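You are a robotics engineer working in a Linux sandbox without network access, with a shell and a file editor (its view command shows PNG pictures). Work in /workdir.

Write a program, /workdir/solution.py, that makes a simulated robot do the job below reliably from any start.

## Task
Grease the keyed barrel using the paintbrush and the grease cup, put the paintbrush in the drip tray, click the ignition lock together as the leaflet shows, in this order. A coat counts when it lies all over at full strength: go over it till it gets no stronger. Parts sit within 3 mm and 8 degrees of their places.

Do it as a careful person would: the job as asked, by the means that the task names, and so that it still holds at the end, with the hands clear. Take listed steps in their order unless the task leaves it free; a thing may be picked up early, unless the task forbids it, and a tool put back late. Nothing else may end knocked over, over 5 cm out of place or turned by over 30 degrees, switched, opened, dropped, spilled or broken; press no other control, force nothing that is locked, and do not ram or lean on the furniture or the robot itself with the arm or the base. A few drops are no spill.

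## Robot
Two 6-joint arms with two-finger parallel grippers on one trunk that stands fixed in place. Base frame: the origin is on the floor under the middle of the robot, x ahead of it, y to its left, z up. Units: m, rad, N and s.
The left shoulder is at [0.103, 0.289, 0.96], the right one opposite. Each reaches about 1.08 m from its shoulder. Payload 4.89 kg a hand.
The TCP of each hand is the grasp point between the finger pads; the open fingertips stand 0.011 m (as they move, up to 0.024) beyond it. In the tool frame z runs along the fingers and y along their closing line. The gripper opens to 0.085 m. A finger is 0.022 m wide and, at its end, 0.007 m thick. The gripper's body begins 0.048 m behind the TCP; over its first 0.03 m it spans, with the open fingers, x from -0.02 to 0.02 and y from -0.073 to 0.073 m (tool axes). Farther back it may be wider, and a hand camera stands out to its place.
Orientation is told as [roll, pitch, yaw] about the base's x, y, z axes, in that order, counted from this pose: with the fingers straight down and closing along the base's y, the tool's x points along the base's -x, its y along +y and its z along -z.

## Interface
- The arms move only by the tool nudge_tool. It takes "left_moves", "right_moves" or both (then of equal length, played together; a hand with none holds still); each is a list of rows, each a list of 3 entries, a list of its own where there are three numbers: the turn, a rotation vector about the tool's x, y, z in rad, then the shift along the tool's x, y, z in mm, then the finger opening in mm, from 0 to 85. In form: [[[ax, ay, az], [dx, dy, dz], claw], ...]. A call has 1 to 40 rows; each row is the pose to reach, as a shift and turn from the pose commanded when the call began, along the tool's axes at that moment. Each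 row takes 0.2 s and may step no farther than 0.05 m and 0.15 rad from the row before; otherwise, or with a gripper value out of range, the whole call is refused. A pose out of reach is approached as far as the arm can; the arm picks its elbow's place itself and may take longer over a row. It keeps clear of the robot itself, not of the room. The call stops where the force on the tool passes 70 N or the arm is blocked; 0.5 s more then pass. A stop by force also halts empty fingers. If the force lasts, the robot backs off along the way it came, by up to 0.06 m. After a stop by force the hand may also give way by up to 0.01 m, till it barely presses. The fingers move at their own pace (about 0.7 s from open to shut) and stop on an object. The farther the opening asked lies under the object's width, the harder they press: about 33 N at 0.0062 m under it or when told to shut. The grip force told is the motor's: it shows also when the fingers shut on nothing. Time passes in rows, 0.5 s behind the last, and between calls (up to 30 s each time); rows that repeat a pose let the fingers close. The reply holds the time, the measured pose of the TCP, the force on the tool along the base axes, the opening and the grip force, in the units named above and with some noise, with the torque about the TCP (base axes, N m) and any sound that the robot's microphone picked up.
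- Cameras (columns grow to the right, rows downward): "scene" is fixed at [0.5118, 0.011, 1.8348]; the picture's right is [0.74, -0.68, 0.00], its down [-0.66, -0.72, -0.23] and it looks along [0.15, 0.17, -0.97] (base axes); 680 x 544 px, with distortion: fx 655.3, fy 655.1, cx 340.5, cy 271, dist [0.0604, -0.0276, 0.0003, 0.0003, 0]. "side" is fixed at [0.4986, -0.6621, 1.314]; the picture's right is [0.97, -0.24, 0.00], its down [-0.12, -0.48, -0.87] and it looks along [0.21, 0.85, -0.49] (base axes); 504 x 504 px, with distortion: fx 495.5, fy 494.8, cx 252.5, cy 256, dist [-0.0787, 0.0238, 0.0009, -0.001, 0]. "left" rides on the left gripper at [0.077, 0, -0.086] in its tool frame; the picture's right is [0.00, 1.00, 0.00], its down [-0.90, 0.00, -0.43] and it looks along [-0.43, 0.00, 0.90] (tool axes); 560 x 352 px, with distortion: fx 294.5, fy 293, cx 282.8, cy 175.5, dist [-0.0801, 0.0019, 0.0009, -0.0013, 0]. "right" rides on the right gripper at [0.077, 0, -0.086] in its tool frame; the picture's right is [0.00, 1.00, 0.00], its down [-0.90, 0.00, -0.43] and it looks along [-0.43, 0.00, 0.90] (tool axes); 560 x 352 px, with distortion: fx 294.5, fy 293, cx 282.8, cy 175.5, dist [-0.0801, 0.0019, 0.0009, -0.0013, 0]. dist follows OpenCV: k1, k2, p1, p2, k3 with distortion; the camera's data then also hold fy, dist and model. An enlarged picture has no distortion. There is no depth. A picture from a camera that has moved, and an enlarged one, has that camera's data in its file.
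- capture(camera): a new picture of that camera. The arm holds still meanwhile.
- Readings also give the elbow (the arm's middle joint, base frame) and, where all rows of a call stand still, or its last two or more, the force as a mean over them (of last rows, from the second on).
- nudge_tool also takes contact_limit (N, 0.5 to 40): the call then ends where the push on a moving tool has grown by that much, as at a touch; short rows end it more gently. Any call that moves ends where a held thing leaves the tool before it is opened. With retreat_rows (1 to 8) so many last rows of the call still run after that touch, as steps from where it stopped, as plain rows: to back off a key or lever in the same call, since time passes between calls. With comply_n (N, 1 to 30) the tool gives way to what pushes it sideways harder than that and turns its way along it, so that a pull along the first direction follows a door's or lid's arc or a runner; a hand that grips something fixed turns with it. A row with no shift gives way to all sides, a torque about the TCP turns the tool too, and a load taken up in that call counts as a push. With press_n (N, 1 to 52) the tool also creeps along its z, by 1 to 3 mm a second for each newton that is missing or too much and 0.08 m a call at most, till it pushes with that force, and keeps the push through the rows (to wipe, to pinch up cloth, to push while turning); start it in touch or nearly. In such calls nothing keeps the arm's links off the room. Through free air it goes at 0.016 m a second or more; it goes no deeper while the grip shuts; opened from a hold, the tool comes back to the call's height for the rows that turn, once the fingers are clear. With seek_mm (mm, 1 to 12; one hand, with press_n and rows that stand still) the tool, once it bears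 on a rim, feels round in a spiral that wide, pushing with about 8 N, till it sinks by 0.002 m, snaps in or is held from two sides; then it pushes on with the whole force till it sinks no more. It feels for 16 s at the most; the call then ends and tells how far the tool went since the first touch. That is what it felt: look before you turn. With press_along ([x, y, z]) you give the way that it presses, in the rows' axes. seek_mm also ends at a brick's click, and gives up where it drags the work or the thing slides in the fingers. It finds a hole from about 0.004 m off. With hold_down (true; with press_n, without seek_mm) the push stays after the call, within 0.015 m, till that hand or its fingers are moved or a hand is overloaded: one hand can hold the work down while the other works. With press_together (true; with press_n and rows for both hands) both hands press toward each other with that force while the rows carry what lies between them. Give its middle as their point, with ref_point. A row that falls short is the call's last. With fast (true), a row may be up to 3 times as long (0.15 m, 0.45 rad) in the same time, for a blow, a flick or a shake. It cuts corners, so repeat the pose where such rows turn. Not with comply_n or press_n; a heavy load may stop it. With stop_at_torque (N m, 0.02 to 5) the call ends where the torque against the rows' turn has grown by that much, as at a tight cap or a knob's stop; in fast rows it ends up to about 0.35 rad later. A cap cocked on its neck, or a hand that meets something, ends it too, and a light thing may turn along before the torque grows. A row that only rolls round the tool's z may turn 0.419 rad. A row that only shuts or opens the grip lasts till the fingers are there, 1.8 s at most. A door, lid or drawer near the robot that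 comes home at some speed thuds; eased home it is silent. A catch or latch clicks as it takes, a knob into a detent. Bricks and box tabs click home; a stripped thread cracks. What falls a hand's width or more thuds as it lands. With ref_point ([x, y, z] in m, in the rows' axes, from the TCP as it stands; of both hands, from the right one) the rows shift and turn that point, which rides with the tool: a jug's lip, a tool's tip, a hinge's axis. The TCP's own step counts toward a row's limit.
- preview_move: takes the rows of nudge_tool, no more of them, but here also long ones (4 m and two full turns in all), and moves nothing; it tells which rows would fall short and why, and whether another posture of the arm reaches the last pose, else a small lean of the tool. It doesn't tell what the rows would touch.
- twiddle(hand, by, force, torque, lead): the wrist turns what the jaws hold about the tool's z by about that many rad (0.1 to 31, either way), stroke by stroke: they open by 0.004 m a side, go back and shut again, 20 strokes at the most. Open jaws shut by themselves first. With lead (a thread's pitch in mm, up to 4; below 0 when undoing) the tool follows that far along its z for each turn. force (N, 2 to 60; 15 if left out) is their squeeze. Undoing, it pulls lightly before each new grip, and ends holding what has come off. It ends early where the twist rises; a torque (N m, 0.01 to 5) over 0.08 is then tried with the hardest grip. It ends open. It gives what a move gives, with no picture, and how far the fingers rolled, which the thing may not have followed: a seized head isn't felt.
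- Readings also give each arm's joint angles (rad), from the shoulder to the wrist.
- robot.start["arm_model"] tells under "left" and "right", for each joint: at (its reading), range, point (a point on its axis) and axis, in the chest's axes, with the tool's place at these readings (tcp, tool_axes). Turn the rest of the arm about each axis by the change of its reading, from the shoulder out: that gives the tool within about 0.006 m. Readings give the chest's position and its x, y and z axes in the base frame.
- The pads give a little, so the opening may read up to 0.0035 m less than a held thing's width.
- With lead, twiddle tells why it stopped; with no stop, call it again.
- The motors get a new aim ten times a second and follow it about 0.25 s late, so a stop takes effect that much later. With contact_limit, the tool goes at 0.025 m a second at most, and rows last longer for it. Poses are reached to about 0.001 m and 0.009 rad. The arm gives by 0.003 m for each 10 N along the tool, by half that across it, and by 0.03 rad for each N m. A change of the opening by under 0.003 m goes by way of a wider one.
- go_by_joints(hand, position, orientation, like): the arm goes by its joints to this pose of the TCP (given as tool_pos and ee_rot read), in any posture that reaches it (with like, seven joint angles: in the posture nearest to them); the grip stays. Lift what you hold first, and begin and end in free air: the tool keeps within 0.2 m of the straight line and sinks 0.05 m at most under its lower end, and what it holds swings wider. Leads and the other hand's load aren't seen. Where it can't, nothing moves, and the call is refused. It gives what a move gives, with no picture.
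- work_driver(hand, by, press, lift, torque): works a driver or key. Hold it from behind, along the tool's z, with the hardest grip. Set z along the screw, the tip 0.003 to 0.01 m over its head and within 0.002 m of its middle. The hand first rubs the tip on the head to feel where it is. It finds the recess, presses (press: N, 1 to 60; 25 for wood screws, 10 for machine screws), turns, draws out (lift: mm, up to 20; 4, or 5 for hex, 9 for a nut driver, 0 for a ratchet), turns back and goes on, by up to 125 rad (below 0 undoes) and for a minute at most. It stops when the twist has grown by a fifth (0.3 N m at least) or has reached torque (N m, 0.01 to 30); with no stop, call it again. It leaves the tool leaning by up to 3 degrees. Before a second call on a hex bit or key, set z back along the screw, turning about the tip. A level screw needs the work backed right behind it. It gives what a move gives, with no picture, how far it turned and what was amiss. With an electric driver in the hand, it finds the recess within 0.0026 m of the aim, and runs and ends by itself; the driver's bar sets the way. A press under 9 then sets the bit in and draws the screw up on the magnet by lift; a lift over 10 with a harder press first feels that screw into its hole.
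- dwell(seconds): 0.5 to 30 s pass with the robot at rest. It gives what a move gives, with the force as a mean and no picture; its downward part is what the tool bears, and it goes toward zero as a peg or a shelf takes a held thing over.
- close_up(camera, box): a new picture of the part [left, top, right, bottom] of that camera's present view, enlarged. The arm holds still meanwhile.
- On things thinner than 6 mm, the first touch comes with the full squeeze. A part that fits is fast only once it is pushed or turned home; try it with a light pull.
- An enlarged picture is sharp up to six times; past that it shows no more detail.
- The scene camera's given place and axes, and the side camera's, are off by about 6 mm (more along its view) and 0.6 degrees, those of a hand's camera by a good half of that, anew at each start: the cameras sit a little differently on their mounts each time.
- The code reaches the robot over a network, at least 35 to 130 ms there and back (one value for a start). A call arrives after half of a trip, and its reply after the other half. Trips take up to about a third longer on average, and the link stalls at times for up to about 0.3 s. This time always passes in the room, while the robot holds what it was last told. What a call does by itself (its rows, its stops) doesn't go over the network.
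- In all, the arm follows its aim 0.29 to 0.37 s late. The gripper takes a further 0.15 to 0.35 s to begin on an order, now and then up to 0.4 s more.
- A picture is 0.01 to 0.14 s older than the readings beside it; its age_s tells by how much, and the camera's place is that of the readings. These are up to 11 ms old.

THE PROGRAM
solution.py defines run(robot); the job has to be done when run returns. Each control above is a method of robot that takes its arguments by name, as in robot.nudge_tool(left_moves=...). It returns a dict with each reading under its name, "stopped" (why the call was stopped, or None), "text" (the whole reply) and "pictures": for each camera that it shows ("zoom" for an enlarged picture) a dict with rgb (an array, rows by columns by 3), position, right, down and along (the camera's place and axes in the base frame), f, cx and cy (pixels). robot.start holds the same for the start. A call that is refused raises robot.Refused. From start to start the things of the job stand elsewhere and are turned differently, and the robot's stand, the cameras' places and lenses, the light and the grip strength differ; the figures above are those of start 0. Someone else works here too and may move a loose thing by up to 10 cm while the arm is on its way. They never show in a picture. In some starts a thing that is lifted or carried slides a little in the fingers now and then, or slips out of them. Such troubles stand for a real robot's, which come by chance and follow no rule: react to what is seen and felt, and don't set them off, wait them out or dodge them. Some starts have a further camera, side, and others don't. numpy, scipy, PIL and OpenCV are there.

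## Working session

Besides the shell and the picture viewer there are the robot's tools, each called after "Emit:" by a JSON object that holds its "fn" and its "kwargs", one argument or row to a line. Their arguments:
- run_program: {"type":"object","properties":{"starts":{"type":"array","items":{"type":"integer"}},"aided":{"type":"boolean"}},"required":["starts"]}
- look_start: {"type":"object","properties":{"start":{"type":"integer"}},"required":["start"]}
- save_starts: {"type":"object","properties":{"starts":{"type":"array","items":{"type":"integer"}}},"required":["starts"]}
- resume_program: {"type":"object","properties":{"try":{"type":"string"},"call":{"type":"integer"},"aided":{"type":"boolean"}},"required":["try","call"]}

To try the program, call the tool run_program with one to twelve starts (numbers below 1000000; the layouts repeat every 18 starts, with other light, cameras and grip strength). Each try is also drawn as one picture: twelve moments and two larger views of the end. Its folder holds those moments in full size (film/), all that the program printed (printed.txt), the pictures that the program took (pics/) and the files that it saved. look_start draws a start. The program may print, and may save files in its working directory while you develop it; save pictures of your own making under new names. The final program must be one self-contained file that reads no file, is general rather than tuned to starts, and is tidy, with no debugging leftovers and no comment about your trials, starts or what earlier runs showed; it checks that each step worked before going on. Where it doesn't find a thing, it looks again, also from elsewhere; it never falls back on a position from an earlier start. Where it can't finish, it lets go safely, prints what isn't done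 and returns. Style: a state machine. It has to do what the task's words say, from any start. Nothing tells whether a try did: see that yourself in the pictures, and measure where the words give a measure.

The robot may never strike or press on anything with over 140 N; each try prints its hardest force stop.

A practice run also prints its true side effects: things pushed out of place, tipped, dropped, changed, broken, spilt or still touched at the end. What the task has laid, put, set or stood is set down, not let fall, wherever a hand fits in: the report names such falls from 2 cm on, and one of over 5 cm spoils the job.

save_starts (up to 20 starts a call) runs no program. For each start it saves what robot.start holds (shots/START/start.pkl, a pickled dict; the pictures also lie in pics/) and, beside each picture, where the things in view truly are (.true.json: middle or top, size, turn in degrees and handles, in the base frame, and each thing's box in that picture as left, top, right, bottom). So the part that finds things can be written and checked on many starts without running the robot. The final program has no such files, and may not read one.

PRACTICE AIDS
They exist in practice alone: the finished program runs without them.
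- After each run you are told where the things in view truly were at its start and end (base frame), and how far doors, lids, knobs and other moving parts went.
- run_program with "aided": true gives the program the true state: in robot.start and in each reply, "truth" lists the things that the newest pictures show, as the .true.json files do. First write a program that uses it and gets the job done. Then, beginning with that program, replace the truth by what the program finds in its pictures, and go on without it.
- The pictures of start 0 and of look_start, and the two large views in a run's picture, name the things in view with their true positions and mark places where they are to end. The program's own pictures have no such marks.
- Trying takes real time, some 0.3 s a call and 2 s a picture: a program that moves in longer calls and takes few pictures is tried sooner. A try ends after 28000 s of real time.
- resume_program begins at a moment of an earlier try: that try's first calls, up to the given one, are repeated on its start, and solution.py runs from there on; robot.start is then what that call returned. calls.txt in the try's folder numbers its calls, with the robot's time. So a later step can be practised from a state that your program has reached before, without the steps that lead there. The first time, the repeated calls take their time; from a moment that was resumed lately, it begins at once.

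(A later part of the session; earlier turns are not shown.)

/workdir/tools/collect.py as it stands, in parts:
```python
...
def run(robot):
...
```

```bash
cd /workdir; ls -la . src tools data runs 2>/dev/null | head -80
```

```text
.:
total 56
drwxr-xr-x 10 agent agent  4096 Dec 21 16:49 .
drwxr-xr-x 22 root  root   4096 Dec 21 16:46 ..
drwxr-xr-x  2 agent agent  4096 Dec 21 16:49 data
drwxr-xr-x  2 agent agent  4096 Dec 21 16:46 pics
drwxr-xr-x 19 agent agent  4096 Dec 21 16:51 runs
drwxr-xr-x 20 agent agent  4096 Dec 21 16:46 shots
-rw-r--r--  1 agent agent 11516 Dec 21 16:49 solution.py
drwxr-xr-x  2 agent agent  4096 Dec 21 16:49 src
drwxr-xr-x  3 agent agent  4096 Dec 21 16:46 start0
drwxr-xr-x  2 agent agent  4096 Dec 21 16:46 tmp
drwxr-xr-x  2 agent agent  4096 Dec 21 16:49 tools

data:
total 8
drwxr-xr-x  2 agent agent 4096 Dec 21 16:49 .
drwxr-xr-x 10 agent agent 4096 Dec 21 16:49 ..

runs:
total 76
drwxr-xr-x 19 agent agent 4096 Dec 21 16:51 .
drwxr-xr-x 10 agent agent 4096 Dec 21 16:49 ..
drwxr-xr-x  3 agent agent 4096 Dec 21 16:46 002_start0
drwxr-xr-x  2 agent agent 4096 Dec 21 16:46 003_start0
drwxr-xr-x  2 agent agent 4096 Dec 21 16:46 004_start0
drwxr-xr-x  2 agent agent 4096 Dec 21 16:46 005_start0
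drwxr-xr-x  2 agent agent 4096 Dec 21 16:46 006_start0
drwxr-xr-x  2 agent agent 4096 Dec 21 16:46 007_start0
drwxr-xr-x  2 agent agent 4096 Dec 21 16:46 008_start0
drwxr-xr-x  2 agent agent 4096 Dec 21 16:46 009_start0
drwxr-xr-x  2 agent agent 4096 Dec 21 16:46 010_start0
drwxr-xr-x  2 agent agent 4096 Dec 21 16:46 011_start0
drwxr-xr-x  2 agent agent 4096 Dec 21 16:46 012_start0
drwxr-xr-x  2 agent agent 4096 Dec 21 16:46 013_start0
drwxr-xr-x  2 agent agent 4096 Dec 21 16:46 014_start0
drwxr-xr-x  2 agent agent 4096 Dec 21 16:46 015_start0
drwxr-xr-x  4 agent agent 4096 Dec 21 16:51 016_start0
drwxr-xr-x  4 agent agent 4096 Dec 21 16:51 016_start10
drwxr-xr-x  4 agent agent 4096 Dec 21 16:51 016_start5

src:
total 20
drwxr-xr-x  2 agent agent 4096 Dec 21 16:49 .
drwxr-xr-x 10 agent agent 4096 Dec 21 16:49 ..
-rw-r--r--  1 agent agent 2012 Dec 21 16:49 00_head.py
-rw-r--r--  1 agent agent 6247 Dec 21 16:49 10_arm.py

tools:
total 56
drwxr-xr-x  2 agent agent 4096 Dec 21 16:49 .
drwxr-xr-x 10 agent agent 4096 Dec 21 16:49 ..
-rw-r--r--  1 agent agent 4099 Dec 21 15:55 base.py
-rw-r--r--  1 agent agent  811 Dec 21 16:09 coat.py
-rw-r--r--  1 agent agent 3257 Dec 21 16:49 collect.py
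-rw-r--r--  1 agent agent  841 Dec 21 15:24 e1.py
-rw-r--r--  1 agent agent 1384 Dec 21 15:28 e2.py
-rw-r--r--  1 agent agent 1089 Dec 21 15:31 e3.py
-rw-r--r--  1 agent agent 1403 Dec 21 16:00 e4.py
-rw-r--r--  1 agent agent 1864 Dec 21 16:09 e5.py
-rw-r--r--  1 agent agent  628 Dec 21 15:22 mont.py
-rw-r--r--  1 agent agent  965 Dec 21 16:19 rect.py
-rw-r--r--  1 agent agent  252 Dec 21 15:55 strip.py
```

```bash
cd /workdir; cat src/00_head.py src/10_arm.py tools/collect.py
```

```text
"""Grease the keyed barrel, lay the brush in the drip tray, click the ignition lock together.

Lengths are in mm, angles in rad, and poses are 4 x 4 matrices in the base frame.
"""
import itertools
from dataclasses import dataclass

import cv2
import numpy as np
from scipy import ndimage
from scipy.spatial.transform import Rotation

DEG = np.pi / 180
UP = np.array([0.0, 0.0, 1.0])


class Trouble(Exception):
    """A step did not work out."""


# ---------------------------------------------------------------- geometry

def unit(v):
    v = np.asarray(v, float)
    return v / np.maximum(np.linalg.norm(v, axis=-1, keepdims=True), 1e-12)


def norm(v):
    return float(np.linalg.norm(v))


def wrap(angle):
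    return (angle + np.pi) % (2 * np.pi) - np.pi


def turn(vector):
    return cv2.Rodrigues(np.asarray(vector, float))[0]


def turn_vector(R):
    return Rotation.from_matrix(R[:3, :3]).as_rotvec()


def spin(angle):
    return turn(UP * angle)


def swing(a, b):
    """The shortest rotation that takes direction a to direction b."""
    return turn(unit(np.cross(a, b)) * angle_between(a, b))


def angle_between(a, b):
    return float(np.arctan2(norm(np.cross(a, b)), np.dot(a, b)))


def level(angle):
    return np.array([np.cos(angle), np.sin(angle), 0.0])


def bearing(v):
    return float(np.arctan2(v[1], v[0]))


def frame(position=(0, 0, 0), R=np.eye(3)):
    T = np.eye(4)
    T[:3, :3], T[:3, 3] = R, position
    return T


def inverse(T):
    return frame(-T[:3, :3].T @ T[:3, 3], T[:3, :3].T)


def carry(T, points):
    return np.asarray(points, float) @ T[:3, :3].T + T[:3, 3]


def shifted(T, offset):
    return frame(T[:3, 3] + offset, T[:3, :3])


def nudged(T, step):
    """T turned about its own origin by step[3:] and shifted by step[:3]."""
    return frame(T[:3, 3] + step[:3], turn(step[3:]) @ T[:3, :3])


def difference(T, start):
    """The step that nudges start onto T."""
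    return np.r_[T[:3, 3] - start[:3, 3], turn_vector(T[:3, :3] @ start[:3, :3].T)]


# ---------------------------------------------------------------- arms

FINGERS_DOWN = np.diag([-1.0, 1.0, -1.0])
ROLL_RANGE = 166 * DEG
REACH_SPARE = 9.0


def tip_length(opening):
    """How far the fingertips stand beyond the TCP."""
    return np.interp(opening, [0, 15, 30, 50, 68, 85], [24.0, 24.1, 23.5, 20.9, 16.9, 10.9])


def hand_axes(yaw, lean=0.0, towards=0.0):
    """Fingers down at this yaw, then swung by lean so that they point towards a bearing."""
    return turn(level(towards - np.pi / 2) * lean) @ spin(yaw) @ FINGERS_DOWN


class Arm:
    """One arm: its readings, its reach and its moves."""

    def __init__(self, rig, side):
        self.rig, self.side = rig, side
        model = rig.robot.start["arm_model"][side]
        joints = 1000 * np.array(model["point"])
        across = np.array(model["axis"][1])
        self.shoulder = joints[0] + 1000 * np.array(rig.readings["chest position"])
        self.offset = float((joints[6] - joints[0]) @ across)
        flat = joints - np.outer(joints @ across, across)
        self.span = norm(flat[3] - flat[1]) + norm(flat[4] - flat[3])
        wrist = joints[5] + across * ((joints[6] - joints[5]) @ across)
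        self.wrist_link = abs(float((joints[6] - joints[5]) @ model["axis"][5]))
        self.hand_length = float((1000 * np.array(model["tcp"]) - wrist) @ model["tool_axes"][2])
        self.aim = self.pose
        self.jaw = min(85.0, self.opening)

    def reading(self, name):
        return np.array(self.rig.readings[f"{self.side}_{name}"], float)

    @property
    def pose(self):
        axes = Rotation.from_euler("xyz", self.reading("ee_rot")).as_matrix() @ FINGERS_DOWN
        return frame(1000 * self.reading("tool_pos"), axes)

    @property
    def opening(self):
        return 1000 * float(self.reading("gripper_width"))

    @property
    def force(self):
        return self.reading("ft_force")

    def posture(self, T):
        """Spare reach, wrist roll and the bearing of the arm's plane at this pose."""
        along = T[:3, 2]
        wrist = T[:3, 3] - self.hand_length * along - self.shoulder
        heading = bearing(wrist) - np.arcsin(np.clip(self.offset / norm(wrist[:2]), -1, 1))
        across = level(heading + np.pi / 2)
        link = unit(np.cross(along, across))
        stretch = norm(wrist - self.wrist_link * link - self.offset * across)
        roll = np.arctan2(-T[:3, 1] @ link, -T[:3, 0] @ link)
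        return min(self.span - stretch, stretch - 220), roll, heading

    def reaches(self, T, spare=REACH_SPARE):
        left, roll, _ = self.posture(T)
        return left > spare and abs(roll) < ROLL_RANGE

    def heading(self, point):
        return self.posture(frame(point, FINGERS_DOWN))[2]

    def split(self, T):
        """Position, lean vector and a yaw that is unwrapped as the wrist can take it."""
        lean = swing(-UP, T[:3, 2])
        yaw = bearing(-(lean.T @ T[:3, 0]))
        _, roll, heading = self.posture(T)
        return np.r_[T[:3, 3], turn_vector(lean), heading + roll + wrap(yaw - heading - roll)]

    @staticmethod
    def join(v):
        return frame(v[:3], turn(v[3:6]) @ spin(v[6]) @ FINGERS_DOWN)

    def steps(self, way, step, speed=1.0):
        """Poses, a row apart, from the present aim through the poses of the way."""
        poses, last = [], self.split(self.aim)
        for goal in map(self.split, way):
            change = goal - last
            count = max(norm(change[:3]) / step, (norm(change[3:6]) + abs(change[6])) / 0.14 / speed)
            count = max(1, int(np.ceil(count)))
            poses += [self.join(last + change * k / count) for k in range(1, count + 1)]
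            last = goal
        return poses

    def rows(self, poses):
        local = [inverse(self.aim) @ T for T in poses]
        return [[turn_vector(T).tolist(), T[:3, 3].tolist(), float(self.jaw)] for T in local]

    def play(self, poses, **options):
        """Runs the poses as rows; returns the last reply."""
        for first in range(0, len(poses), 40):
            batch = poses[first:first + 40]
            reply = self.rig.call("nudge_tool", **{self.side + "_moves": self.rows(batch)}, **options)
            error = difference(self.pose, batch[-1])
            free = not reply["stopped"] and not {"press_n", "comply_n"} & set(options)
            if free and norm(error[:3]) < 3 and norm(error[3:]) < 0.02:
                self.aim = nudged(batch[-1], 0.25 * error)
            else:
                self.aim = self.pose
            if reply["stopped"]:
                break
        return reply

    def move(self, *way, step=48.0, **options):
        speed = 2.8 if options.get("fast") else 1.0
        return self.play(self.steps(way, step * speed, speed), **options)

    def settle(self, goal, within=0.6, tries=3):
        """Small corrections until the measured pose is near the goal; returns what is left."""
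        for _ in range(tries):
            error = difference(goal, self.pose)
            if norm(error[:3]) < within:
                break
            self.play([nudged(self.aim, 0.8 * error)])
        return norm(difference(goal, self.pose)[:3])

    def set_jaw(self, opening):
        self.jaw = opening
        return self.play([self.aim])

    def raised(self, T, height):
        """The pose lifted to this height, drawn towards the shoulder as far as the reach needs."""
        high = shifted(T, UP * max(0.0, height - T[2, 3]))
        inward = -level(bearing(T[:3, 3] - self.shoulder))
        for _ in range(30):
            if self.posture(high)[0] > REACH_SPARE / 2:
                break
            high = shifted(high, 5 * inward)
        return high

    def travel(self, goal, height, **options):
        """Up to the given TCP height, across and down to the goal."""
        start, end = self.raised(self.aim, height), self.raised(goal, height)
        way = [start] if start[2, 3] > self.aim[2, 3] + 3 else []
        way += [end] if end[2, 3] > goal[2, 3] + 3 else []
        poses = [self.raised(T, 0) for T in self.steps(way + [goal], 48.0 * (2.8 if options.get("fast") else 1),
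                                                       2.8 if options.get("fast") else 1)]
        return self.play(poses + [goal], **options)


import pickle
class Rig:
    def __init__(s,robot):
        s.robot=robot; s.readings=dict(robot.start); s.truth={t['name']:t for t in robot.start['truth']}
    def call(s,name,**kw):
        r=getattr(s.robot,name)(**kw); s.readings.update(r)
        for t in r.get('truth') or []: s.truth[t['name']]=t
        if r['stopped'] or 'reach' in r['text']: print(name,r['stopped'],[l for l in r['text'].split('\n') if 'reach' in l])
        return r
def campose(p): return frame(1000*np.array(p['position']),np.array([p['right'],p['down'],p['along']]).T)
def run(robot):
    rig=Rig(robot); A={s:Arm(rig,s) for s in('left','right')}; P=robot.start['pictures']
    mount={s:inverse(A[s].pose)@campose(P[s]) for s in A}
    print([(a.shoulder,a.offset,a.span,a.wrist_link,a.hand_length,a.posture(a.pose)) for a in A.values()])
    out=dict(start={k:v for k,v in robot.start.items()},views=[])
    def zoom(cam,pt,half,tag):
        p=P[cam]; C=A[cam].pose@mount[cam] if cam in A else campose(p)
        q=carry(inverse(C),pt); x=q[:2]/q[2]; r2=x@x; k=p['dist']; u=np.array([p['cx'],p['cy']])+p['f']*x*(1+k[0]*r2+k[1]*r2*r2)
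        H,W=p['rgb'].shape[:2]; hh=half*p['f']/q[2]; hw=hh*W/H
        box=[int(max(0,u[0]-hw)),int(max(0,u[1]-hh)),int(min(W,u[0]+hw)),int(min(H,u[1]+hh))]
        try: r=rig.call('close_up',camera=cam,box=box)
        except robot.Refused as e: print('refused',tag,box,e); return
        out['views'].append(dict(tag=tag,cam=cam,pic=r['pictures']['zoom'],tool=A[cam].pose if cam in A else None,truth=dict(rig.truth),box=box))
    def view(a,pt,dist,yaw,lean):
        hd=a.heading(pt)
        for l in np.arange(lean,70,4):
            R=hand_axes(hd+yaw*DEG,l*DEG,bearing(pt-a.shoulder)); m=mount[a.side]
            T=frame(pt-R@(m[:3,3]+m[:3,2]*dist),R)
            T=shifted(T,UP*max(0,850-T[2,3]))
            if a.reaches(T): break
        a.travel(T,860); return T
    park={s:frame([400,g*560,1020],hand_axes(g*20*DEG)) for s,g in(('left',1),('right',-1))}
    for s in A: A[s].move(park[s],fast=True)
    r=rig.call('capture',camera='scene'); out['scene']=r['pictures']['scene']
    nest=1000*np.array(rig.truth['paintbrush']['centre'])+[124,78,-15]
    zoom('scene',nest,80,'nest')
    for dx in(-110,80):
        for dy in(-190,40,270): zoom('scene',nest+[dx,dy,0],165,'tile')
    for s in ('right','left'):
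        for yaw,lean in((-65,0),(0,28),(65,0)):
            view(A[s],nest,215,yaw,lean); zoom(s,nest,62,'nest')
        if s=='right':
            b=1000*np.array(rig.truth['paintbrush']['centre'])
            view(A[s],b,300,0,0); zoom(s,b,100,'brush'); 
            t=1000*np.array(rig.truth['drip tray']['top']); view(A[s],t,330,-20,0); zoom(s,t,110,'tray')
            t=1000*np.array(rig.truth['grease cup']['centre']); zoom(s,t,65,'cup')
            A[s].travel(park[s],900,fast=True)
    a=A['left']
    for name,half in (('keyed barrel',40),('ignition housing',40),('detent ring',24),('contact rotor',24),('face cap',24),('switch base',34)):
        for yaw in(-60,30):
            c=1000*np.array(rig.truth[name]['centre'])
            view(a,c,210,yaw,0); zoom('left',c,half,name)
    for v in out['views']: v['pic']['rgb']=cv2.imencode('.png',v['pic']['rgb'])[1]
    pickle.dump(out,open('data.pkl','wb'))
```

```bash
cd /workdir; sed -i "s/t=1000\*np.array(rig.truth\['drip tray'\]\['top'\])/t=1000*np.array(rig.truth['drip tray'].get('top') or rig.truth['drip tray']['centre'])/" tools/collect.py; cat shots/0/pics/*scene.true.json | head -c 3000; echo; cat shots/5/pics/*scene.true.json | head -c 3000; ls runs/016_start0 runs/016_start0/*; cat runs/016_start0/printed.txt
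```

```text
{"time_s": 0.0, "things": [{"name": "paintbrush", "centre": [0.641, 0.006, 0.765], "size": [0.261, 0.011, 0.008], "yaw": 90.0, "tilt": 0, "foot_top_z": [0.761, 0.769], "box": [344, 313, 457, 434]}, {"name": "keyed barrel", "centre": [0.819, 0.29, 0.778], "size": [0.015, 0.024, 0.059], "yaw": 135.0, "tilt": 0, "foot_top_z": [0.748, 0.807], "box": [357, 167, 365, 188]}, {"name": "grease cup", "centre": [0.761, -0.115, 0.766], "size": [0.089, 0.089, 0.052], "yaw": 47.0, "tilt": 0, "foot_top_z": [0.74, 0.792], "box": [475, 348, 538, 407]}, {"name": "drip tray", "top": [0.868, -0.007, 0.744], "size": [0.288, 0.048], "yaw": -90.0}, {"name": "switch base", "centre": [0.582, -0.072, 0.752], "size": [0.032, 0.047, 0.024], "yaw": -4.0, "tilt": 0, "foot_top_z": [0.74, 0.764], "box": [392, 420, 416, 448]}, {"name": "contact rotor", "centre": [0.643, 0.351, 0.749], "size": [0.022, 0.022, 0.018], "yaw": -116.0, "tilt": 0, "foot_top_z": [0.74, 0.758], "box": [256, 217, 270, 232]}, {"name": "detent ring", "centre": [0.758, 0.38, 0.744], "size": [0.028, 0.028, 0.008], "yaw": 26.0, "tilt": 0, "foot_top_z": [0.74, 0.748], "box": [294, 164, 309, 181]}, {"name": "ignition housing", "centre": [0.762, 0.227, 0.769], "size": [0.064, 0.039, 0.042], "yaw": 152.0, "tilt": 0, "foot_top_z": [0.748, 0.79], "box": [343, 217, 380, 242]}, {"name": "face cap", "centre": [0.685, 0.088, 0.745], "size": [0.03, 0.03, 0.011], "yaw": 173.0, "tilt": 0, "foot_top_z": [0.74, 0.751], "box": [375, 310, 393, 329]}]}
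{"time_s": 0.0, "things": [{"name": "paintbrush", "centre": [0.641, -0.094, 0.765], "size": [0.261, 0.011, 0.008], "yaw": 90.0, "tilt": 0, "foot_top_z": [0.761, 0.769], "box": [319, 281, 459, 295]}, {"name": "keyed barrel", "centre": [0.756, -0.008, 0.764], "size": [0.015, 0.024, 0.059], "yaw": -9.0, "tilt": 96, "foot_top_z": [0.754, 0.775], "box": [333, 219, 345, 247]}, {"name": "grease cup", "centre": [0.724, -0.212, 0.766], "size": [0.089, 0.089, 0.052], "yaw": -95.0, "tilt": 0, "foot_top_z": [0.74, 0.792], "box": [423, 214, 474, 265]}, {"name": "drip tray", "top": [0.865, -0.105, 0.744], "size": [0.288, 0.048], "yaw": -91.0}, {"name": "switch base", "centre": [0.733, 0.107, 0.76], "size": [0.032, 0.047, 0.024], "yaw": 58.0, "tilt": 0, "foot_top_z": [0.748, 0.772], "box": [268, 238, 287, 262]}, {"name": "contact rotor", "centre": [0.792, -0.097, 0.751], "size": [0.022, 0.022, 0.018], "yaw": -1.0, "tilt": 90, "foot_top_z": [0.738, 0.763], "box": [377, 209, 387, 221]}, {"name": "detent ring", "centre": [0.596, 0.084, 0.744], "size": [0.028, 0.028, 0.008], "yaw": -12.0, "tilt": 0, "foot_top_z": [0.74, 0.748], "box": [288, 312, 303, 328]}, {"name": "ignition housing", "centre": [0.619, 0.267, 0.761], "size": [0.064, 0.039, 0.042], "yaw": -175.0, "tilt": 0, "foot_top_z": [0.74, 0.782], "box": [185, 298, 208, 332]}, {"name": "face cap", "centre": [0.884, 0.164, 0.745], "size": [0.03, 0.03, 0.011], "yaw": 9.0, "tilt": 0, "foot_top_z": [0.74, 0.751], "box": [240, 175, 256, 191]}]}runs/016_start0/calls.txt
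runs/016_start0/film.png
runs/016_start0/printed.txt
runs/016_start0/solution.py

runs/016_start0:
calls.txt
film
film.png
pics
printed.txt
solution.py

runs/016_start0/film:
00_0s.png
01_0s.png
02_3s.png
03_3s.png
04_3s.png
05_8s.png
06_8s.png
07_16s.png
08_16s.png
09_16s.png
10_19s.png
11_19s.png

runs/016_start0/pics:
000_left.json
000_left.png
000_right.json
000_right.png
000_scene.json
000_scene.png
000_side.json
000_side.png
003_scene.json
003_scene.png
004_zoom.json
004_zoom.png
005_zoom.json
005_zoom.png
006_zoom.json
006_zoom.png
007_zoom.json
007_zoom.png
008_zoom.json
008_zoom.png
009_zoom.json
009_zoom.png
010_zoom.json
010_zoom.png
013_zoom.json
013_zoom.png
015_zoom.json
015_zoom.png
018_zoom.json
018_zoom.png
020_zoom.json
020_zoom.png
[(array([ 59.9, 420. , 959.8]), -134.05582, 816.9585338419223, 100.00375999999994, 242.08737818255503, (238.57602292240654, np.float64(-0.3168652044771627), np.float64(0.3168652044771627))), (array([  59.9, -420. ,  959.8]), 134.01312, 816.9952226063242, 100.08095999999995, 242.0029651425528, (191.78827081501197, np.float64(-0.5743403774499818), np.float64(0.5743403774499818)))]
Traceback (most recent call last):
  File "solution.py", line 284, in run
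    t=1000*np.array(rig.truth['drip tray']['top']); view(A[s],t,330,-20,0); zoom(s,t,110,'tray')
                    ~~~~~~~~~~~~~~~~~~~~~~^^^^^^^
KeyError: 'top'
```

```bash
cd /workdir; python - <<'E'
s=open('tools/collect.py').read()
s=s.replace("def run(robot):\n    rig=Rig","def run(robot):\n    out={}\n    try: go(robot,out)\n    finally:\n        for v in out['views']: v['pic']['rgb']=cv2.imencode('.png',v['pic']['rgb'])[1]\n        pickle.dump(out,open('data.pkl','wb'))\ndef go(robot,out):\n    rig=Rig")
s=s.replace("out=dict(start={k:v for k,v in robot.start.items()},views=[])","out.update(start={k:v for k,v in robot.start.items()},views=[])")
s=s.replace("""    for v in out['views']: v['pic']['rgb']=cv2.imencode('.png',v['pic']['rgb'])[1]
    pickle.dump(out,open('data.pkl','wb'))
""","") if s.count("imencode")>1 and s.rstrip().endswith("wb'))") else s
open('tools/collect.py','w').write(s)
E
tail -8 tools/collect.py; grep -c imencode tools/collect.py; cat src/00_head.py src/10_arm.py tools/collect.py > solution.py; python -c "import ast;ast.parse(open('solution.py').read())"
```

```text
            t=1000*np.array(rig.truth['drip tray'].get('top') or rig.truth['drip tray']['centre']); view(A[s],t,330,-20,0); zoom(s,t,110,'tray')
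            t=1000*np.array(rig.truth['grease cup']['centre']); zoom(s,t,65,'cup')
            A[s].travel(park[s],900,fast=True)
    a=A['left']
    for name,half in (('keyed barrel',40),('ignition housing',40),('detent ring',24),('contact rotor',24),('face cap',24),('switch base',34)):
        for yaw in(-60,30):
            c=1000*np.array(rig.truth[name]['centre'])
            view(a,c,210,yaw,0); zoom('left',c,half,name)
1
```

Emit:
{"fn": "run_program", "kwargs": {
  "starts": [0,1,2,3,4,5,6,7,8],
  "aided": true
}}

```text
start 0: the program ran to its end; ended at 81 s after 52 calls; force stops 0; side effects: none; picture: runs/017_start0/film.png
truly, at the start (base frame, m): paintbrush middle [0.641, 0.006, 0.765], turned 90.0 degrees; keyed barrel middle [0.819, 0.29, 0.778], turned 135.0 degrees; grease cup middle [0.761, -0.115, 0.766], turned 47.0 degrees; drip tray top [0.868, -0.007, 0.744], turned -90.0 degrees; switch base middle [0.582, -0.072, 0.752], turned -4.0 degrees; contact rotor middle [0.643, 0.351, 0.749], turned -116.0 degrees; detent ring middle [0.758, 0.38, 0.744], turned 26.0 degrees; ignition housing middle [0.762, 0.227, 0.769], turned 152.0 degrees; face cap middle [0.685, 0.088, 0.745], turned 173.0 degrees
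truly, at the end (base frame, m): paintbrush middle [0.641, 0.006, 0.765], turned 90.0 degrees; keyed barrel middle [0.819, 0.29, 0.778], turned 135.0 degrees; grease cup middle [0.761, -0.115, 0.766], turned 47.0 degrees; drip tray top [0.868, -0.007, 0.744], turned -90.0 degrees; switch base middle [0.582, -0.072, 0.752], turned -4.0 degrees; contact rotor middle [0.643, 0.351, 0.749], turned -116.0 degrees; detent ring middle [0.758, 0.38, 0.744], turned 26.0 degrees; ignition housing middle [0.762, 0.227, 0.769], turned 152.0 degrees; face cap middle [0.685, 0.088, 0.745], turned 173.0 degrees; drip tray middle [0.868, -0.007, 0.747], turned -90.0 degrees
[(array([ 59.9, 420. , 959.8]), -134.05582, 816.9585338419223, 100.00375999999994, 242.08737818255503, (238.57602292240654, np.float64(-0.3168652044771627), np.float64(0.3168652044771627))), (array([  59.9, -420. ,  959.8]), 134.01312, 816.9952226063242, 100.08095999999995, 242.0029651425528, (191.78827081501197, np.float64(-0.5743403774499818), np.float64(0.5743403774499818)))]

start 1: the program ran to its end; ended at 77 s after 52 calls; force stops 0; side effects: none; picture: runs/017_start1/film.png
truly, at the start (base frame, m): paintbrush middle [0.741, -0.044, 0.765], turned 90.0 degrees; keyed barrel middle [0.722, 0.118, 0.77], turned -64.0 degrees; grease cup middle [0.834, -0.182, 0.766], turned 36.0 degrees; drip tray top [0.964, -0.053, 0.744], turned -94.0 degrees; switch base middle [0.858, 0.197, 0.76], turned 22.0 degrees; contact rotor middle [0.8, -0.03, 0.749], turned 121.0 degrees; detent ring middle [0.847, 0.081, 0.754], turned -160.0 degrees; ignition housing middle [0.731, 0.273, 0.761], turned 21.0 degrees; face cap middle [0.827, 0.317, 0.745], turned 93.0 degrees
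truly, at the end (base frame, m): paintbrush middle [0.741, -0.044, 0.765], turned 90.0 degrees; keyed barrel middle [0.722, 0.118, 0.77], turned -64.0 degrees; grease cup middle [0.834, -0.182, 0.766], turned 36.0 degrees; drip tray top [0.964, -0.053, 0.744], turned -94.0 degrees; switch base middle [0.858, 0.197, 0.76], turned 22.0 degrees; contact rotor middle [0.8, -0.03, 0.749], turned 121.0 degrees; detent ring middle [0.847, 0.081, 0.754], turned -160.0 degrees; ignition housing middle [0.731, 0.273, 0.761], turned 21.0 degrees; face cap middle [0.827, 0.317, 0.745], turned 93.0 degrees; black lever middle [0.966, 0.351, 0.759], turned -90.0 degrees; red lever middle [1.028, 0.351, 0.759], turned -90.0 degrees; white lever middle [0.966, 0.427, 0.759], turned -90.0 degrees; drip tray middle [0.964, -0.053, 0.747], turned -94.0 degrees; blue lever middle [1.09, 0.351, 0.759], turned -90.0 degrees; green lever middle [1.028, 0.427, 0.759], turned -90.0 degrees; ignition lock leaflet middle [1.146, 0.046, 0.873], turned -86.0 degrees
[(array([ 60.2, 419.9, 959.8]), -133.99536, 817.0282915152832, 100.01688000000006, 242.00101426398322, (201.13246664690882, np.float64(0.10127518141921105), np.float64(-0.10127518141921088))), (array([  60.2, -420.1,  959.8]), 134.00766000000004, 817.097958828483, 99.97046999999998, 242.03297727823198, (203.0760645463232, np.float64(-0.3389866383382607), np.float64(0.33898726555497644)))]

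start 2: the program ran to its end; ended at 82 s after 52 calls; force stops 0; side effects: none; picture: runs/017_start2/film.png
truly, at the start (base frame, m): paintbrush middle [0.691, -0.144, 0.765], turned 90.0 degrees; keyed barrel middle [0.647, 0.075, 0.77], turned -141.0 degrees; grease cup middle [0.808, -0.236, 0.766], turned -142.0 degrees; drip tray top [0.931, -0.12, 0.744], turned 93.0 degrees; switch base middle [0.655, 0.233, 0.752], turned 49.0 degrees; contact rotor middle [0.924, 0.086, 0.749], turned 7.0 degrees; detent ring middle [0.863, 0.218, 0.75], turned -159.0 degrees; ignition housing middle [0.822, 0.125, 0.769], turned 179.0 degrees; face cap middle [0.666, -0.165, 0.752], turned 18.0 degrees
truly, at the end (base frame, m): paintbrush middle [0.691, -0.144, 0.765], turned 90.0 degrees; keyed barrel middle [0.647, 0.075, 0.77], turned -141.0 degrees; grease cup middle [0.808, -0.236, 0.766], turned -142.0 degrees; drip tray top [0.931, -0.12, 0.744], turned 93.0 degrees; switch base middle [0.655, 0.233, 0.752], turned 49.0 degrees; contact rotor middle [0.924, 0.086, 0.749], turned 7.0 degrees; detent ring middle [0.863, 0.218, 0.75], turned -159.0 degrees; ignition housing middle [0.822, 0.125, 0.769], turned 179.0 degrees; face cap middle [0.666, -0.165, 0.752], turned 18.0 degrees; black lever middle [0.916, 0.251, 0.759], turned -90.0 degrees; white lever middle [0.916, 0.327, 0.759], turned -90.0 degrees; red lever middle [0.978, 0.251, 0.759], turned -90.0 degrees; green lever middle [0.978, 0.327, 0.759], turned -90.0 degrees; blue lever middle [1.04, 0.251, 0.759], turned -90.0 degrees; spacer plate middle [1.038, 0.327, 0.759], turned -90.0 degrees; lever key middle [1.086, 0.243, 0.784], turned -90.0 degrees
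[(array([ 60. , 420.2, 959.9]), -134.02983999999998, 817.0889344914119, 100.02807, 242.00173338048714, (190.72751539504156, np.float64(0.17436535895958244), np.float64(-0.1743653589595825))), (array([  60. , -419.8,  959.9]), 134.00512, 816.8832062047597, 99.98483999999993, 242.10075183883683, (252.36575459999926, np.float64(-0.07434356765326437), np.float64(0.07434356765326444)))]

start 3: the program ran to its end; ended at 80 s after 52 calls; force stops 0; side effects: none; picture: runs/017_start3/film.png
truly, at the start (base frame, m): paintbrush middle [0.691, 0.006, 0.765], turned 90.0 degrees; keyed barrel middle [0.933, 0.249, 0.77], turned -116.0 degrees; grease cup middle [0.806, -0.107, 0.766], turned -90.0 degrees; drip tray top [0.918, -0.007, 0.744], turned -90.0 degrees; switch base middle [0.638, -0.019, 0.752], turned -167.0 degrees; contact rotor middle [0.832, -0.057, 0.751], turned -8.0 degrees; detent ring middle [0.639, 0.188, 0.744], turned 150.0 degrees; ignition housing middle [0.659, 0.306, 0.761], turned 52.0 degrees; face cap middle [0.76, 0.106, 0.751], turned -177.0 degrees
truly, at the end (base frame, m): paintbrush middle [0.691, 0.006, 0.765], turned 90.0 degrees; keyed barrel middle [0.933, 0.249, 0.77], turned -116.0 degrees; grease cup middle [0.806, -0.107, 0.766], turned -90.0 degrees; drip tray top [0.918, -0.007, 0.744], turned -90.0 degrees; switch base middle [0.638, -0.019, 0.752], turned -167.0 degrees; contact rotor middle [0.832, -0.057, 0.751], turned -8.0 degrees; detent ring middle [0.639, 0.188, 0.744], turned 150.0 degrees; ignition housing middle [0.659, 0.306, 0.761], turned 52.0 degrees; face cap middle [0.76, 0.106, 0.751], turned -177.0 degrees; drip tray middle [0.918, -0.007, 0.747], turned -90.0 degrees
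[(array([ 59.9, 420.1, 960. ]), -134.01260000000002, 817.0356797769261, 100.01917999999995, 242.08999995909178, (203.4405197432328, np.float64(-0.013693228725561052), np.float64(0.013693228725561057))), (array([  59.9, -419.9,  960. ]), 133.97276, 816.9966061223324, 99.95880000000004, 242.00992953723204, (187.17420254334127, np.float64(-0.12454226019845377), np.float64(0.12454226019845374)))]

start 4: the program ran to its end; ended at 80 s after 52 calls; force stops 0; side effects: none; picture: runs/017_start4/film.png
truly, at the start (base frame, m): paintbrush middle [0.641, -0.094, 0.765], turned 90.0 degrees; keyed barrel middle [0.912, 0.188, 0.77], turned -105.0 degrees; grease cup middle [0.737, -0.204, 0.766], turned 131.0 degrees; drip tray top [0.868, -0.107, 0.744], turned -90.0 degrees; switch base middle [0.735, 0.216, 0.76], turned 62.0 degrees; contact rotor middle [0.641, 0.19, 0.749], turned 10.0 degrees; detent ring middle [0.868, 0.122, 0.744], turned -5.0 degrees; ignition housing middle [0.594, 0.126, 0.761], turned -101.0 degrees; face cap middle [0.805, -0.046, 0.755], turned -5.0 degrees
truly, at the end (base frame, m): paintbrush middle [0.641, -0.094, 0.765], turned 90.0 degrees; keyed barrel middle [0.912, 0.188, 0.77], turned -105.0 degrees; grease cup middle [0.737, -0.204, 0.766], turned 131.0 degrees; drip tray top [0.868, -0.107, 0.744], turned -90.0 degrees; switch base middle [0.735, 0.216, 0.76], turned 62.0 degrees; contact rotor middle [0.641, 0.19, 0.749], turned 10.0 degrees; detent ring middle [0.868, 0.122, 0.744], turned -5.0 degrees; ignition housing middle [0.594, 0.126, 0.761], turned -101.0 degrees; face cap middle [0.805, -0.046, 0.755], turned -5.0 degrees; black lever middle [0.866, 0.301, 0.759], turned -90.0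 degrees; white lever middle [0.866, 0.377, 0.759], turned -90.0 degrees; red lever middle [0.928, 0.301, 0.759], turned -90.0 degrees; green lever middle [0.928, 0.377, 0.759], turned -90.0 degrees; blue lever middle [0.99, 0.301, 0.759], turned -90.0 degrees; spacer plate middle [0.988, 0.377, 0.759], turned -90.0 degrees; lever key middle [1.036, 0.293, 0.784], turned -90.0 degrees
[(array([ 59.9, 419.9, 960. ]), -133.99919999999997, 817.0914801176972, 99.98726, 242.11061367730096, (248.33907053198016, np.float64(0.0621577150701454), np.float64(-0.06215771507014539))), (array([  59.9, -420.1,  960. ]), 133.98006, 817.0593847561832, 99.95154999999997, 242.09999999999997, (231.5758679367898, np.float64(-0.13027082336211654), np.float64(0.13027082336211665)))]

start 5: the program ran to its end; ended at 75 s after 52 calls; force stops 0; side effects: none; picture: runs/017_start5/film.png
truly, at the start (base frame, m): paintbrush middle [0.641, -0.094, 0.765], turned 90.0 degrees; keyed barrel middle [0.756, -0.008, 0.764], turned -9.0 degrees; grease cup middle [0.724, -0.212, 0.766], turned -95.0 degrees; drip tray top [0.865, -0.105, 0.744], turned -91.0 degrees; switch base middle [0.733, 0.107, 0.76], turned 58.0 degrees; contact rotor middle [0.792, -0.097, 0.751], turned -1.0 degrees; detent ring middle [0.596, 0.084, 0.744], turned -12.0 degrees; ignition housing middle [0.619, 0.267, 0.761], turned -175.0 degrees; face cap middle [0.884, 0.164, 0.745], turned 9.0 degrees
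truly, at the end (base frame, m): paintbrush middle [0.641, -0.094, 0.765], turned 90.0 degrees; keyed barrel middle [0.756, -0.008, 0.764], turned -9.0 degrees; grease cup middle [0.724, -0.212, 0.766], turned -95.0 degrees; drip tray top [0.865, -0.105, 0.744], turned -91.0 degrees; switch base middle [0.733, 0.107, 0.76], turned 58.0 degrees; contact rotor middle [0.792, -0.097, 0.751], turned -1.0 degrees; detent ring middle [0.596, 0.084, 0.744], turned -12.0 degrees; ignition housing middle [0.619, 0.267, 0.761], turned -175.0 degrees; face cap middle [0.884, 0.164, 0.745], turned 9.0 degrees; black lever middle [0.866, 0.301, 0.759], turned -90.0 degrees; drip tray middle [0.865, -0.105, 0.747], turned -91.0 degrees; red lever middle [0.928, 0.301, 0.759], turned -90.0 degrees; white lever middle [0.866, 0.377, 0.759], turned -90.0 degrees; ignition lock leaflet middle [1.047, 0.023, 0.873], turned -84.0 degrees; blue lever middle [0.99, 0.301, 0.759], turned -90.0 degrees; green lever middle [0.928, 0.377, 0.759], turned -90.0 degrees
[(array([ 59.9, 420. , 960. ]), -134.06011999999996, 816.9553483366678, 99.98925999999999, 242.0267264899096, (192.55676449310852, np.float64(0.24625100747840947), np.float64(-0.24625100747840947))), (array([  59.9, -420. ,  960. ]), 134.04808, 816.9593788856936, 100.04018999999997, 242.0601228594986, (297.8227176031294, np.float64(0.0026859924414730433), np.float64(-0.0026859870695157273)))]

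start 6: the program ran to its end; ended at 81 s after 52 calls; force stops 0; side effects: none; picture: runs/017_start6/film.png
truly, at the start (base frame, m): paintbrush middle [0.741, -0.044, 0.765], turned 90.0 degrees; keyed barrel middle [0.67, -0.024, 0.77], turned -138.0 degrees; grease cup middle [0.833, -0.142, 0.766], turned -10.0 degrees; drip tray top [0.964, -0.054, 0.744], turned -98.0 degrees; switch base middle [0.688, 0.097, 0.752], turned -88.0 degrees; contact rotor middle [0.898, -0.047, 0.751], turned 87.0 degrees; detent ring middle [0.781, 0.052, 0.744], turned 177.0 degrees; ignition housing middle [0.881, 0.174, 0.769], turned 25.0 degrees; face cap middle [0.725, 0.185, 0.745], turned 25.0 degrees
truly, at the end (base frame, m): paintbrush middle [0.741, -0.044, 0.765], turned 90.0 degrees; keyed barrel middle [0.67, -0.024, 0.77], turned -138.0 degrees; grease cup middle [0.833, -0.142, 0.766], turned -10.0 degrees; drip tray top [0.964, -0.054, 0.744], turned -98.0 degrees; switch base middle [0.688, 0.097, 0.752], turned -88.0 degrees; contact rotor middle [0.898, -0.047, 0.751], turned 87.0 degrees; detent ring middle [0.781, 0.052, 0.744], turned 177.0 degrees; ignition housing middle [0.881, 0.174, 0.769], turned 25.0 degrees; face cap middle [0.725, 0.185, 0.745], turned 25.0 degrees; drip tray middle [0.964, -0.054, 0.747], turned -98.0 degrees; black lever middle [0.966, 0.351, 0.759], turned -90.0 degrees; red lever middle [1.028, 0.351, 0.759], turned -90.0 degrees; white lever middle [0.966, 0.427, 0.759], turned -90.0 degrees
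[(array([ 59.9, 419.8, 959.9]), -134.05042000000003, 817.0332335331584, 99.9960499999999, 242.1114242341308, (203.39921345475943, np.float64(0.1540826562428264), np.float64(-0.15408265624282635))), (array([  59.9, -420.2,  959.9]), 133.98533, 816.9473821301262, 100.03164999999994, 242.0, (202.5522867241716, np.float64(0.23304772538903246), np.float64(-0.23304772538903246)))]

start 7: the program ran to its end; ended at 80 s after 52 calls; force stops 0; side effects: none; picture: runs/017_start7/film.png
truly, at the start (base frame, m): paintbrush middle [0.641, -0.044, 0.765], turned 90.0 degrees; keyed barrel middle [0.806, 0.082, 0.78], turned -54.0 degrees; grease cup middle [0.772, -0.148, 0.766], turned -81.0 degrees; drip tray top [0.874, -0.048, 0.744], turned -91.0 degrees; switch base middle [0.777, -0.017, 0.762], turned -77.0 degrees; contact rotor middle [0.791, 0.223, 0.757], turned 45.0 degrees; detent ring middle [0.683, 0.054, 0.744], turned 71.0 degrees; ignition housing middle [0.884, 0.168, 0.761], turned -108.0 degrees; face cap middle [0.65, 0.184, 0.745], turned -164.0 degrees
truly, at the end (base frame, m): paintbrush middle [0.641, -0.044, 0.765], turned 90.0 degrees; keyed barrel middle [0.806, 0.082, 0.78], turned -54.0 degrees; grease cup middle [0.772, -0.148, 0.766], turned -81.0 degrees; drip tray top [0.874, -0.048, 0.744], turned -91.0 degrees; switch base middle [0.777, -0.017, 0.762], turned -77.0 degrees; contact rotor middle [0.791, 0.223, 0.757], turned 45.0 degrees; detent ring middle [0.683, 0.054, 0.744], turned 71.0 degrees; ignition housing middle [0.884, 0.168, 0.761], turned -108.0 degrees; face cap middle [0.65, 0.184, 0.745], turned -164.0 degrees; drip tray middle [0.874, -0.048, 0.747], turned -91.0 degrees; ignition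 lock leaflet middle [1.065, 0.076, 0.873], turned -80.0 degrees; black lever middle [0.866, 0.351, 0.759], turned -90.0 degrees; red lever middle [0.928, 0.351, 0.759], turned -90.0 degrees; blue lever middle [0.99, 0.351, 0.759], turned -90.0 degrees
[(array([ 60., 420., 960.]), -133.97039999999998, 817.0795605037257, 100.00892000000003, 241.9937936051114, (201.02711538034532, np.float64(0.33037924764742305), np.float64(-0.33037924764742294))), (array([  60., -420.,  960.]), 134.03503999999998, 817.0687611873916, 99.95110000000001, 242.09004948210352, (223.90368831771286, np.float64(-0.09364417600668568), np.float64(0.09364417600668573)))]

start 8: the program ran to its end; ended at 76 s after 52 calls; force stops 0; side effects: none; picture: runs/017_start8/film.png
truly, at the start (base frame, m): paintbrush middle [0.491, -0.044, 0.765], turned 90.0 degrees; keyed barrel middle [0.722, 0.178, 0.77], turned -37.0 degrees; grease cup middle [0.586, -0.142, 0.766], turned -65.0 degrees; drip tray top [0.724, -0.045, 0.744], turned -89.0 degrees; switch base middle [0.563, 0.096, 0.761], turned 68.0 degrees; contact rotor middle [0.454, 0.209, 0.749], turned 153.0 degrees; detent ring middle [0.657, 0.086, 0.75], turned -118.0 degrees; ignition housing middle [0.471, 0.298, 0.761], turned 175.0 degrees; face cap middle [0.632, -0.026, 0.755], turned 134.0 degrees; black lever middle [0.716, 0.351, 0.759], turned -90.0 degrees
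truly, at the end (base frame, m): paintbrush middle [0.491, -0.044, 0.765], turned 90.0 degrees; keyed barrel middle [0.722, 0.178, 0.77], turned -37.0 degrees; grease cup middle [0.586, -0.142, 0.766], turned -65.0 degrees; drip tray top [0.724, -0.045, 0.744], turned -89.0 degrees; switch base middle [0.563, 0.096, 0.761], turned 68.0 degrees; contact rotor middle [0.454, 0.209, 0.749], turned 153.0 degrees; detent ring middle [0.657, 0.086, 0.75], turned -118.0 degrees; ignition housing middle [0.471, 0.298, 0.761], turned 175.0 degrees; face cap middle [0.632, -0.026, 0.755], turned 134.0 degrees; drip tray middle [0.724, -0.045, 0.747], turned -89.0 degrees; black lever middle [0.716, 0.351, 0.759], turned -90.0 degrees; ignition lock leaflet middle [0.905, 0.028, 0.873], turned -80.0 degrees; red lever middle [0.778, 0.351, 0.759], turned -90.0 degrees; white lever middle [0.716, 0.427, 0.759], turned -90.0 degrees; blue lever middle [0.84, 0.351, 0.759], turned -90.0 degrees; green lever middle [0.778, 0.427, 0.759], turned -90.0 degrees
[(array([ 59.9, 419.9, 959.8]), -134.01676, 816.9379428129016, 100.03440999999994, 242.1016246392589, (258.41588568291945, np.float64(0.16289815488101428), np.float64(-0.16289815488101422))), (array([  59.9, -420.1,  959.8]), 134.04460999999998, 817.0419700651735, 100.00934000000002, 242.10992011547438, (214.01455912339156, np.float64(-0.13529664266549926), np.float64(0.13529664266549946)))]
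```

```bash
cd /workdir; for i in 0 1 2 3 4 5 6 7 8; do cp runs/017_start$i/data.pkl data/d$i.pkl; done; du -sh data runs; df -h . | tail -1
```

```text
103M	data
268M	runs
/dev/vda        252G  1.8G   80G   3% /
```

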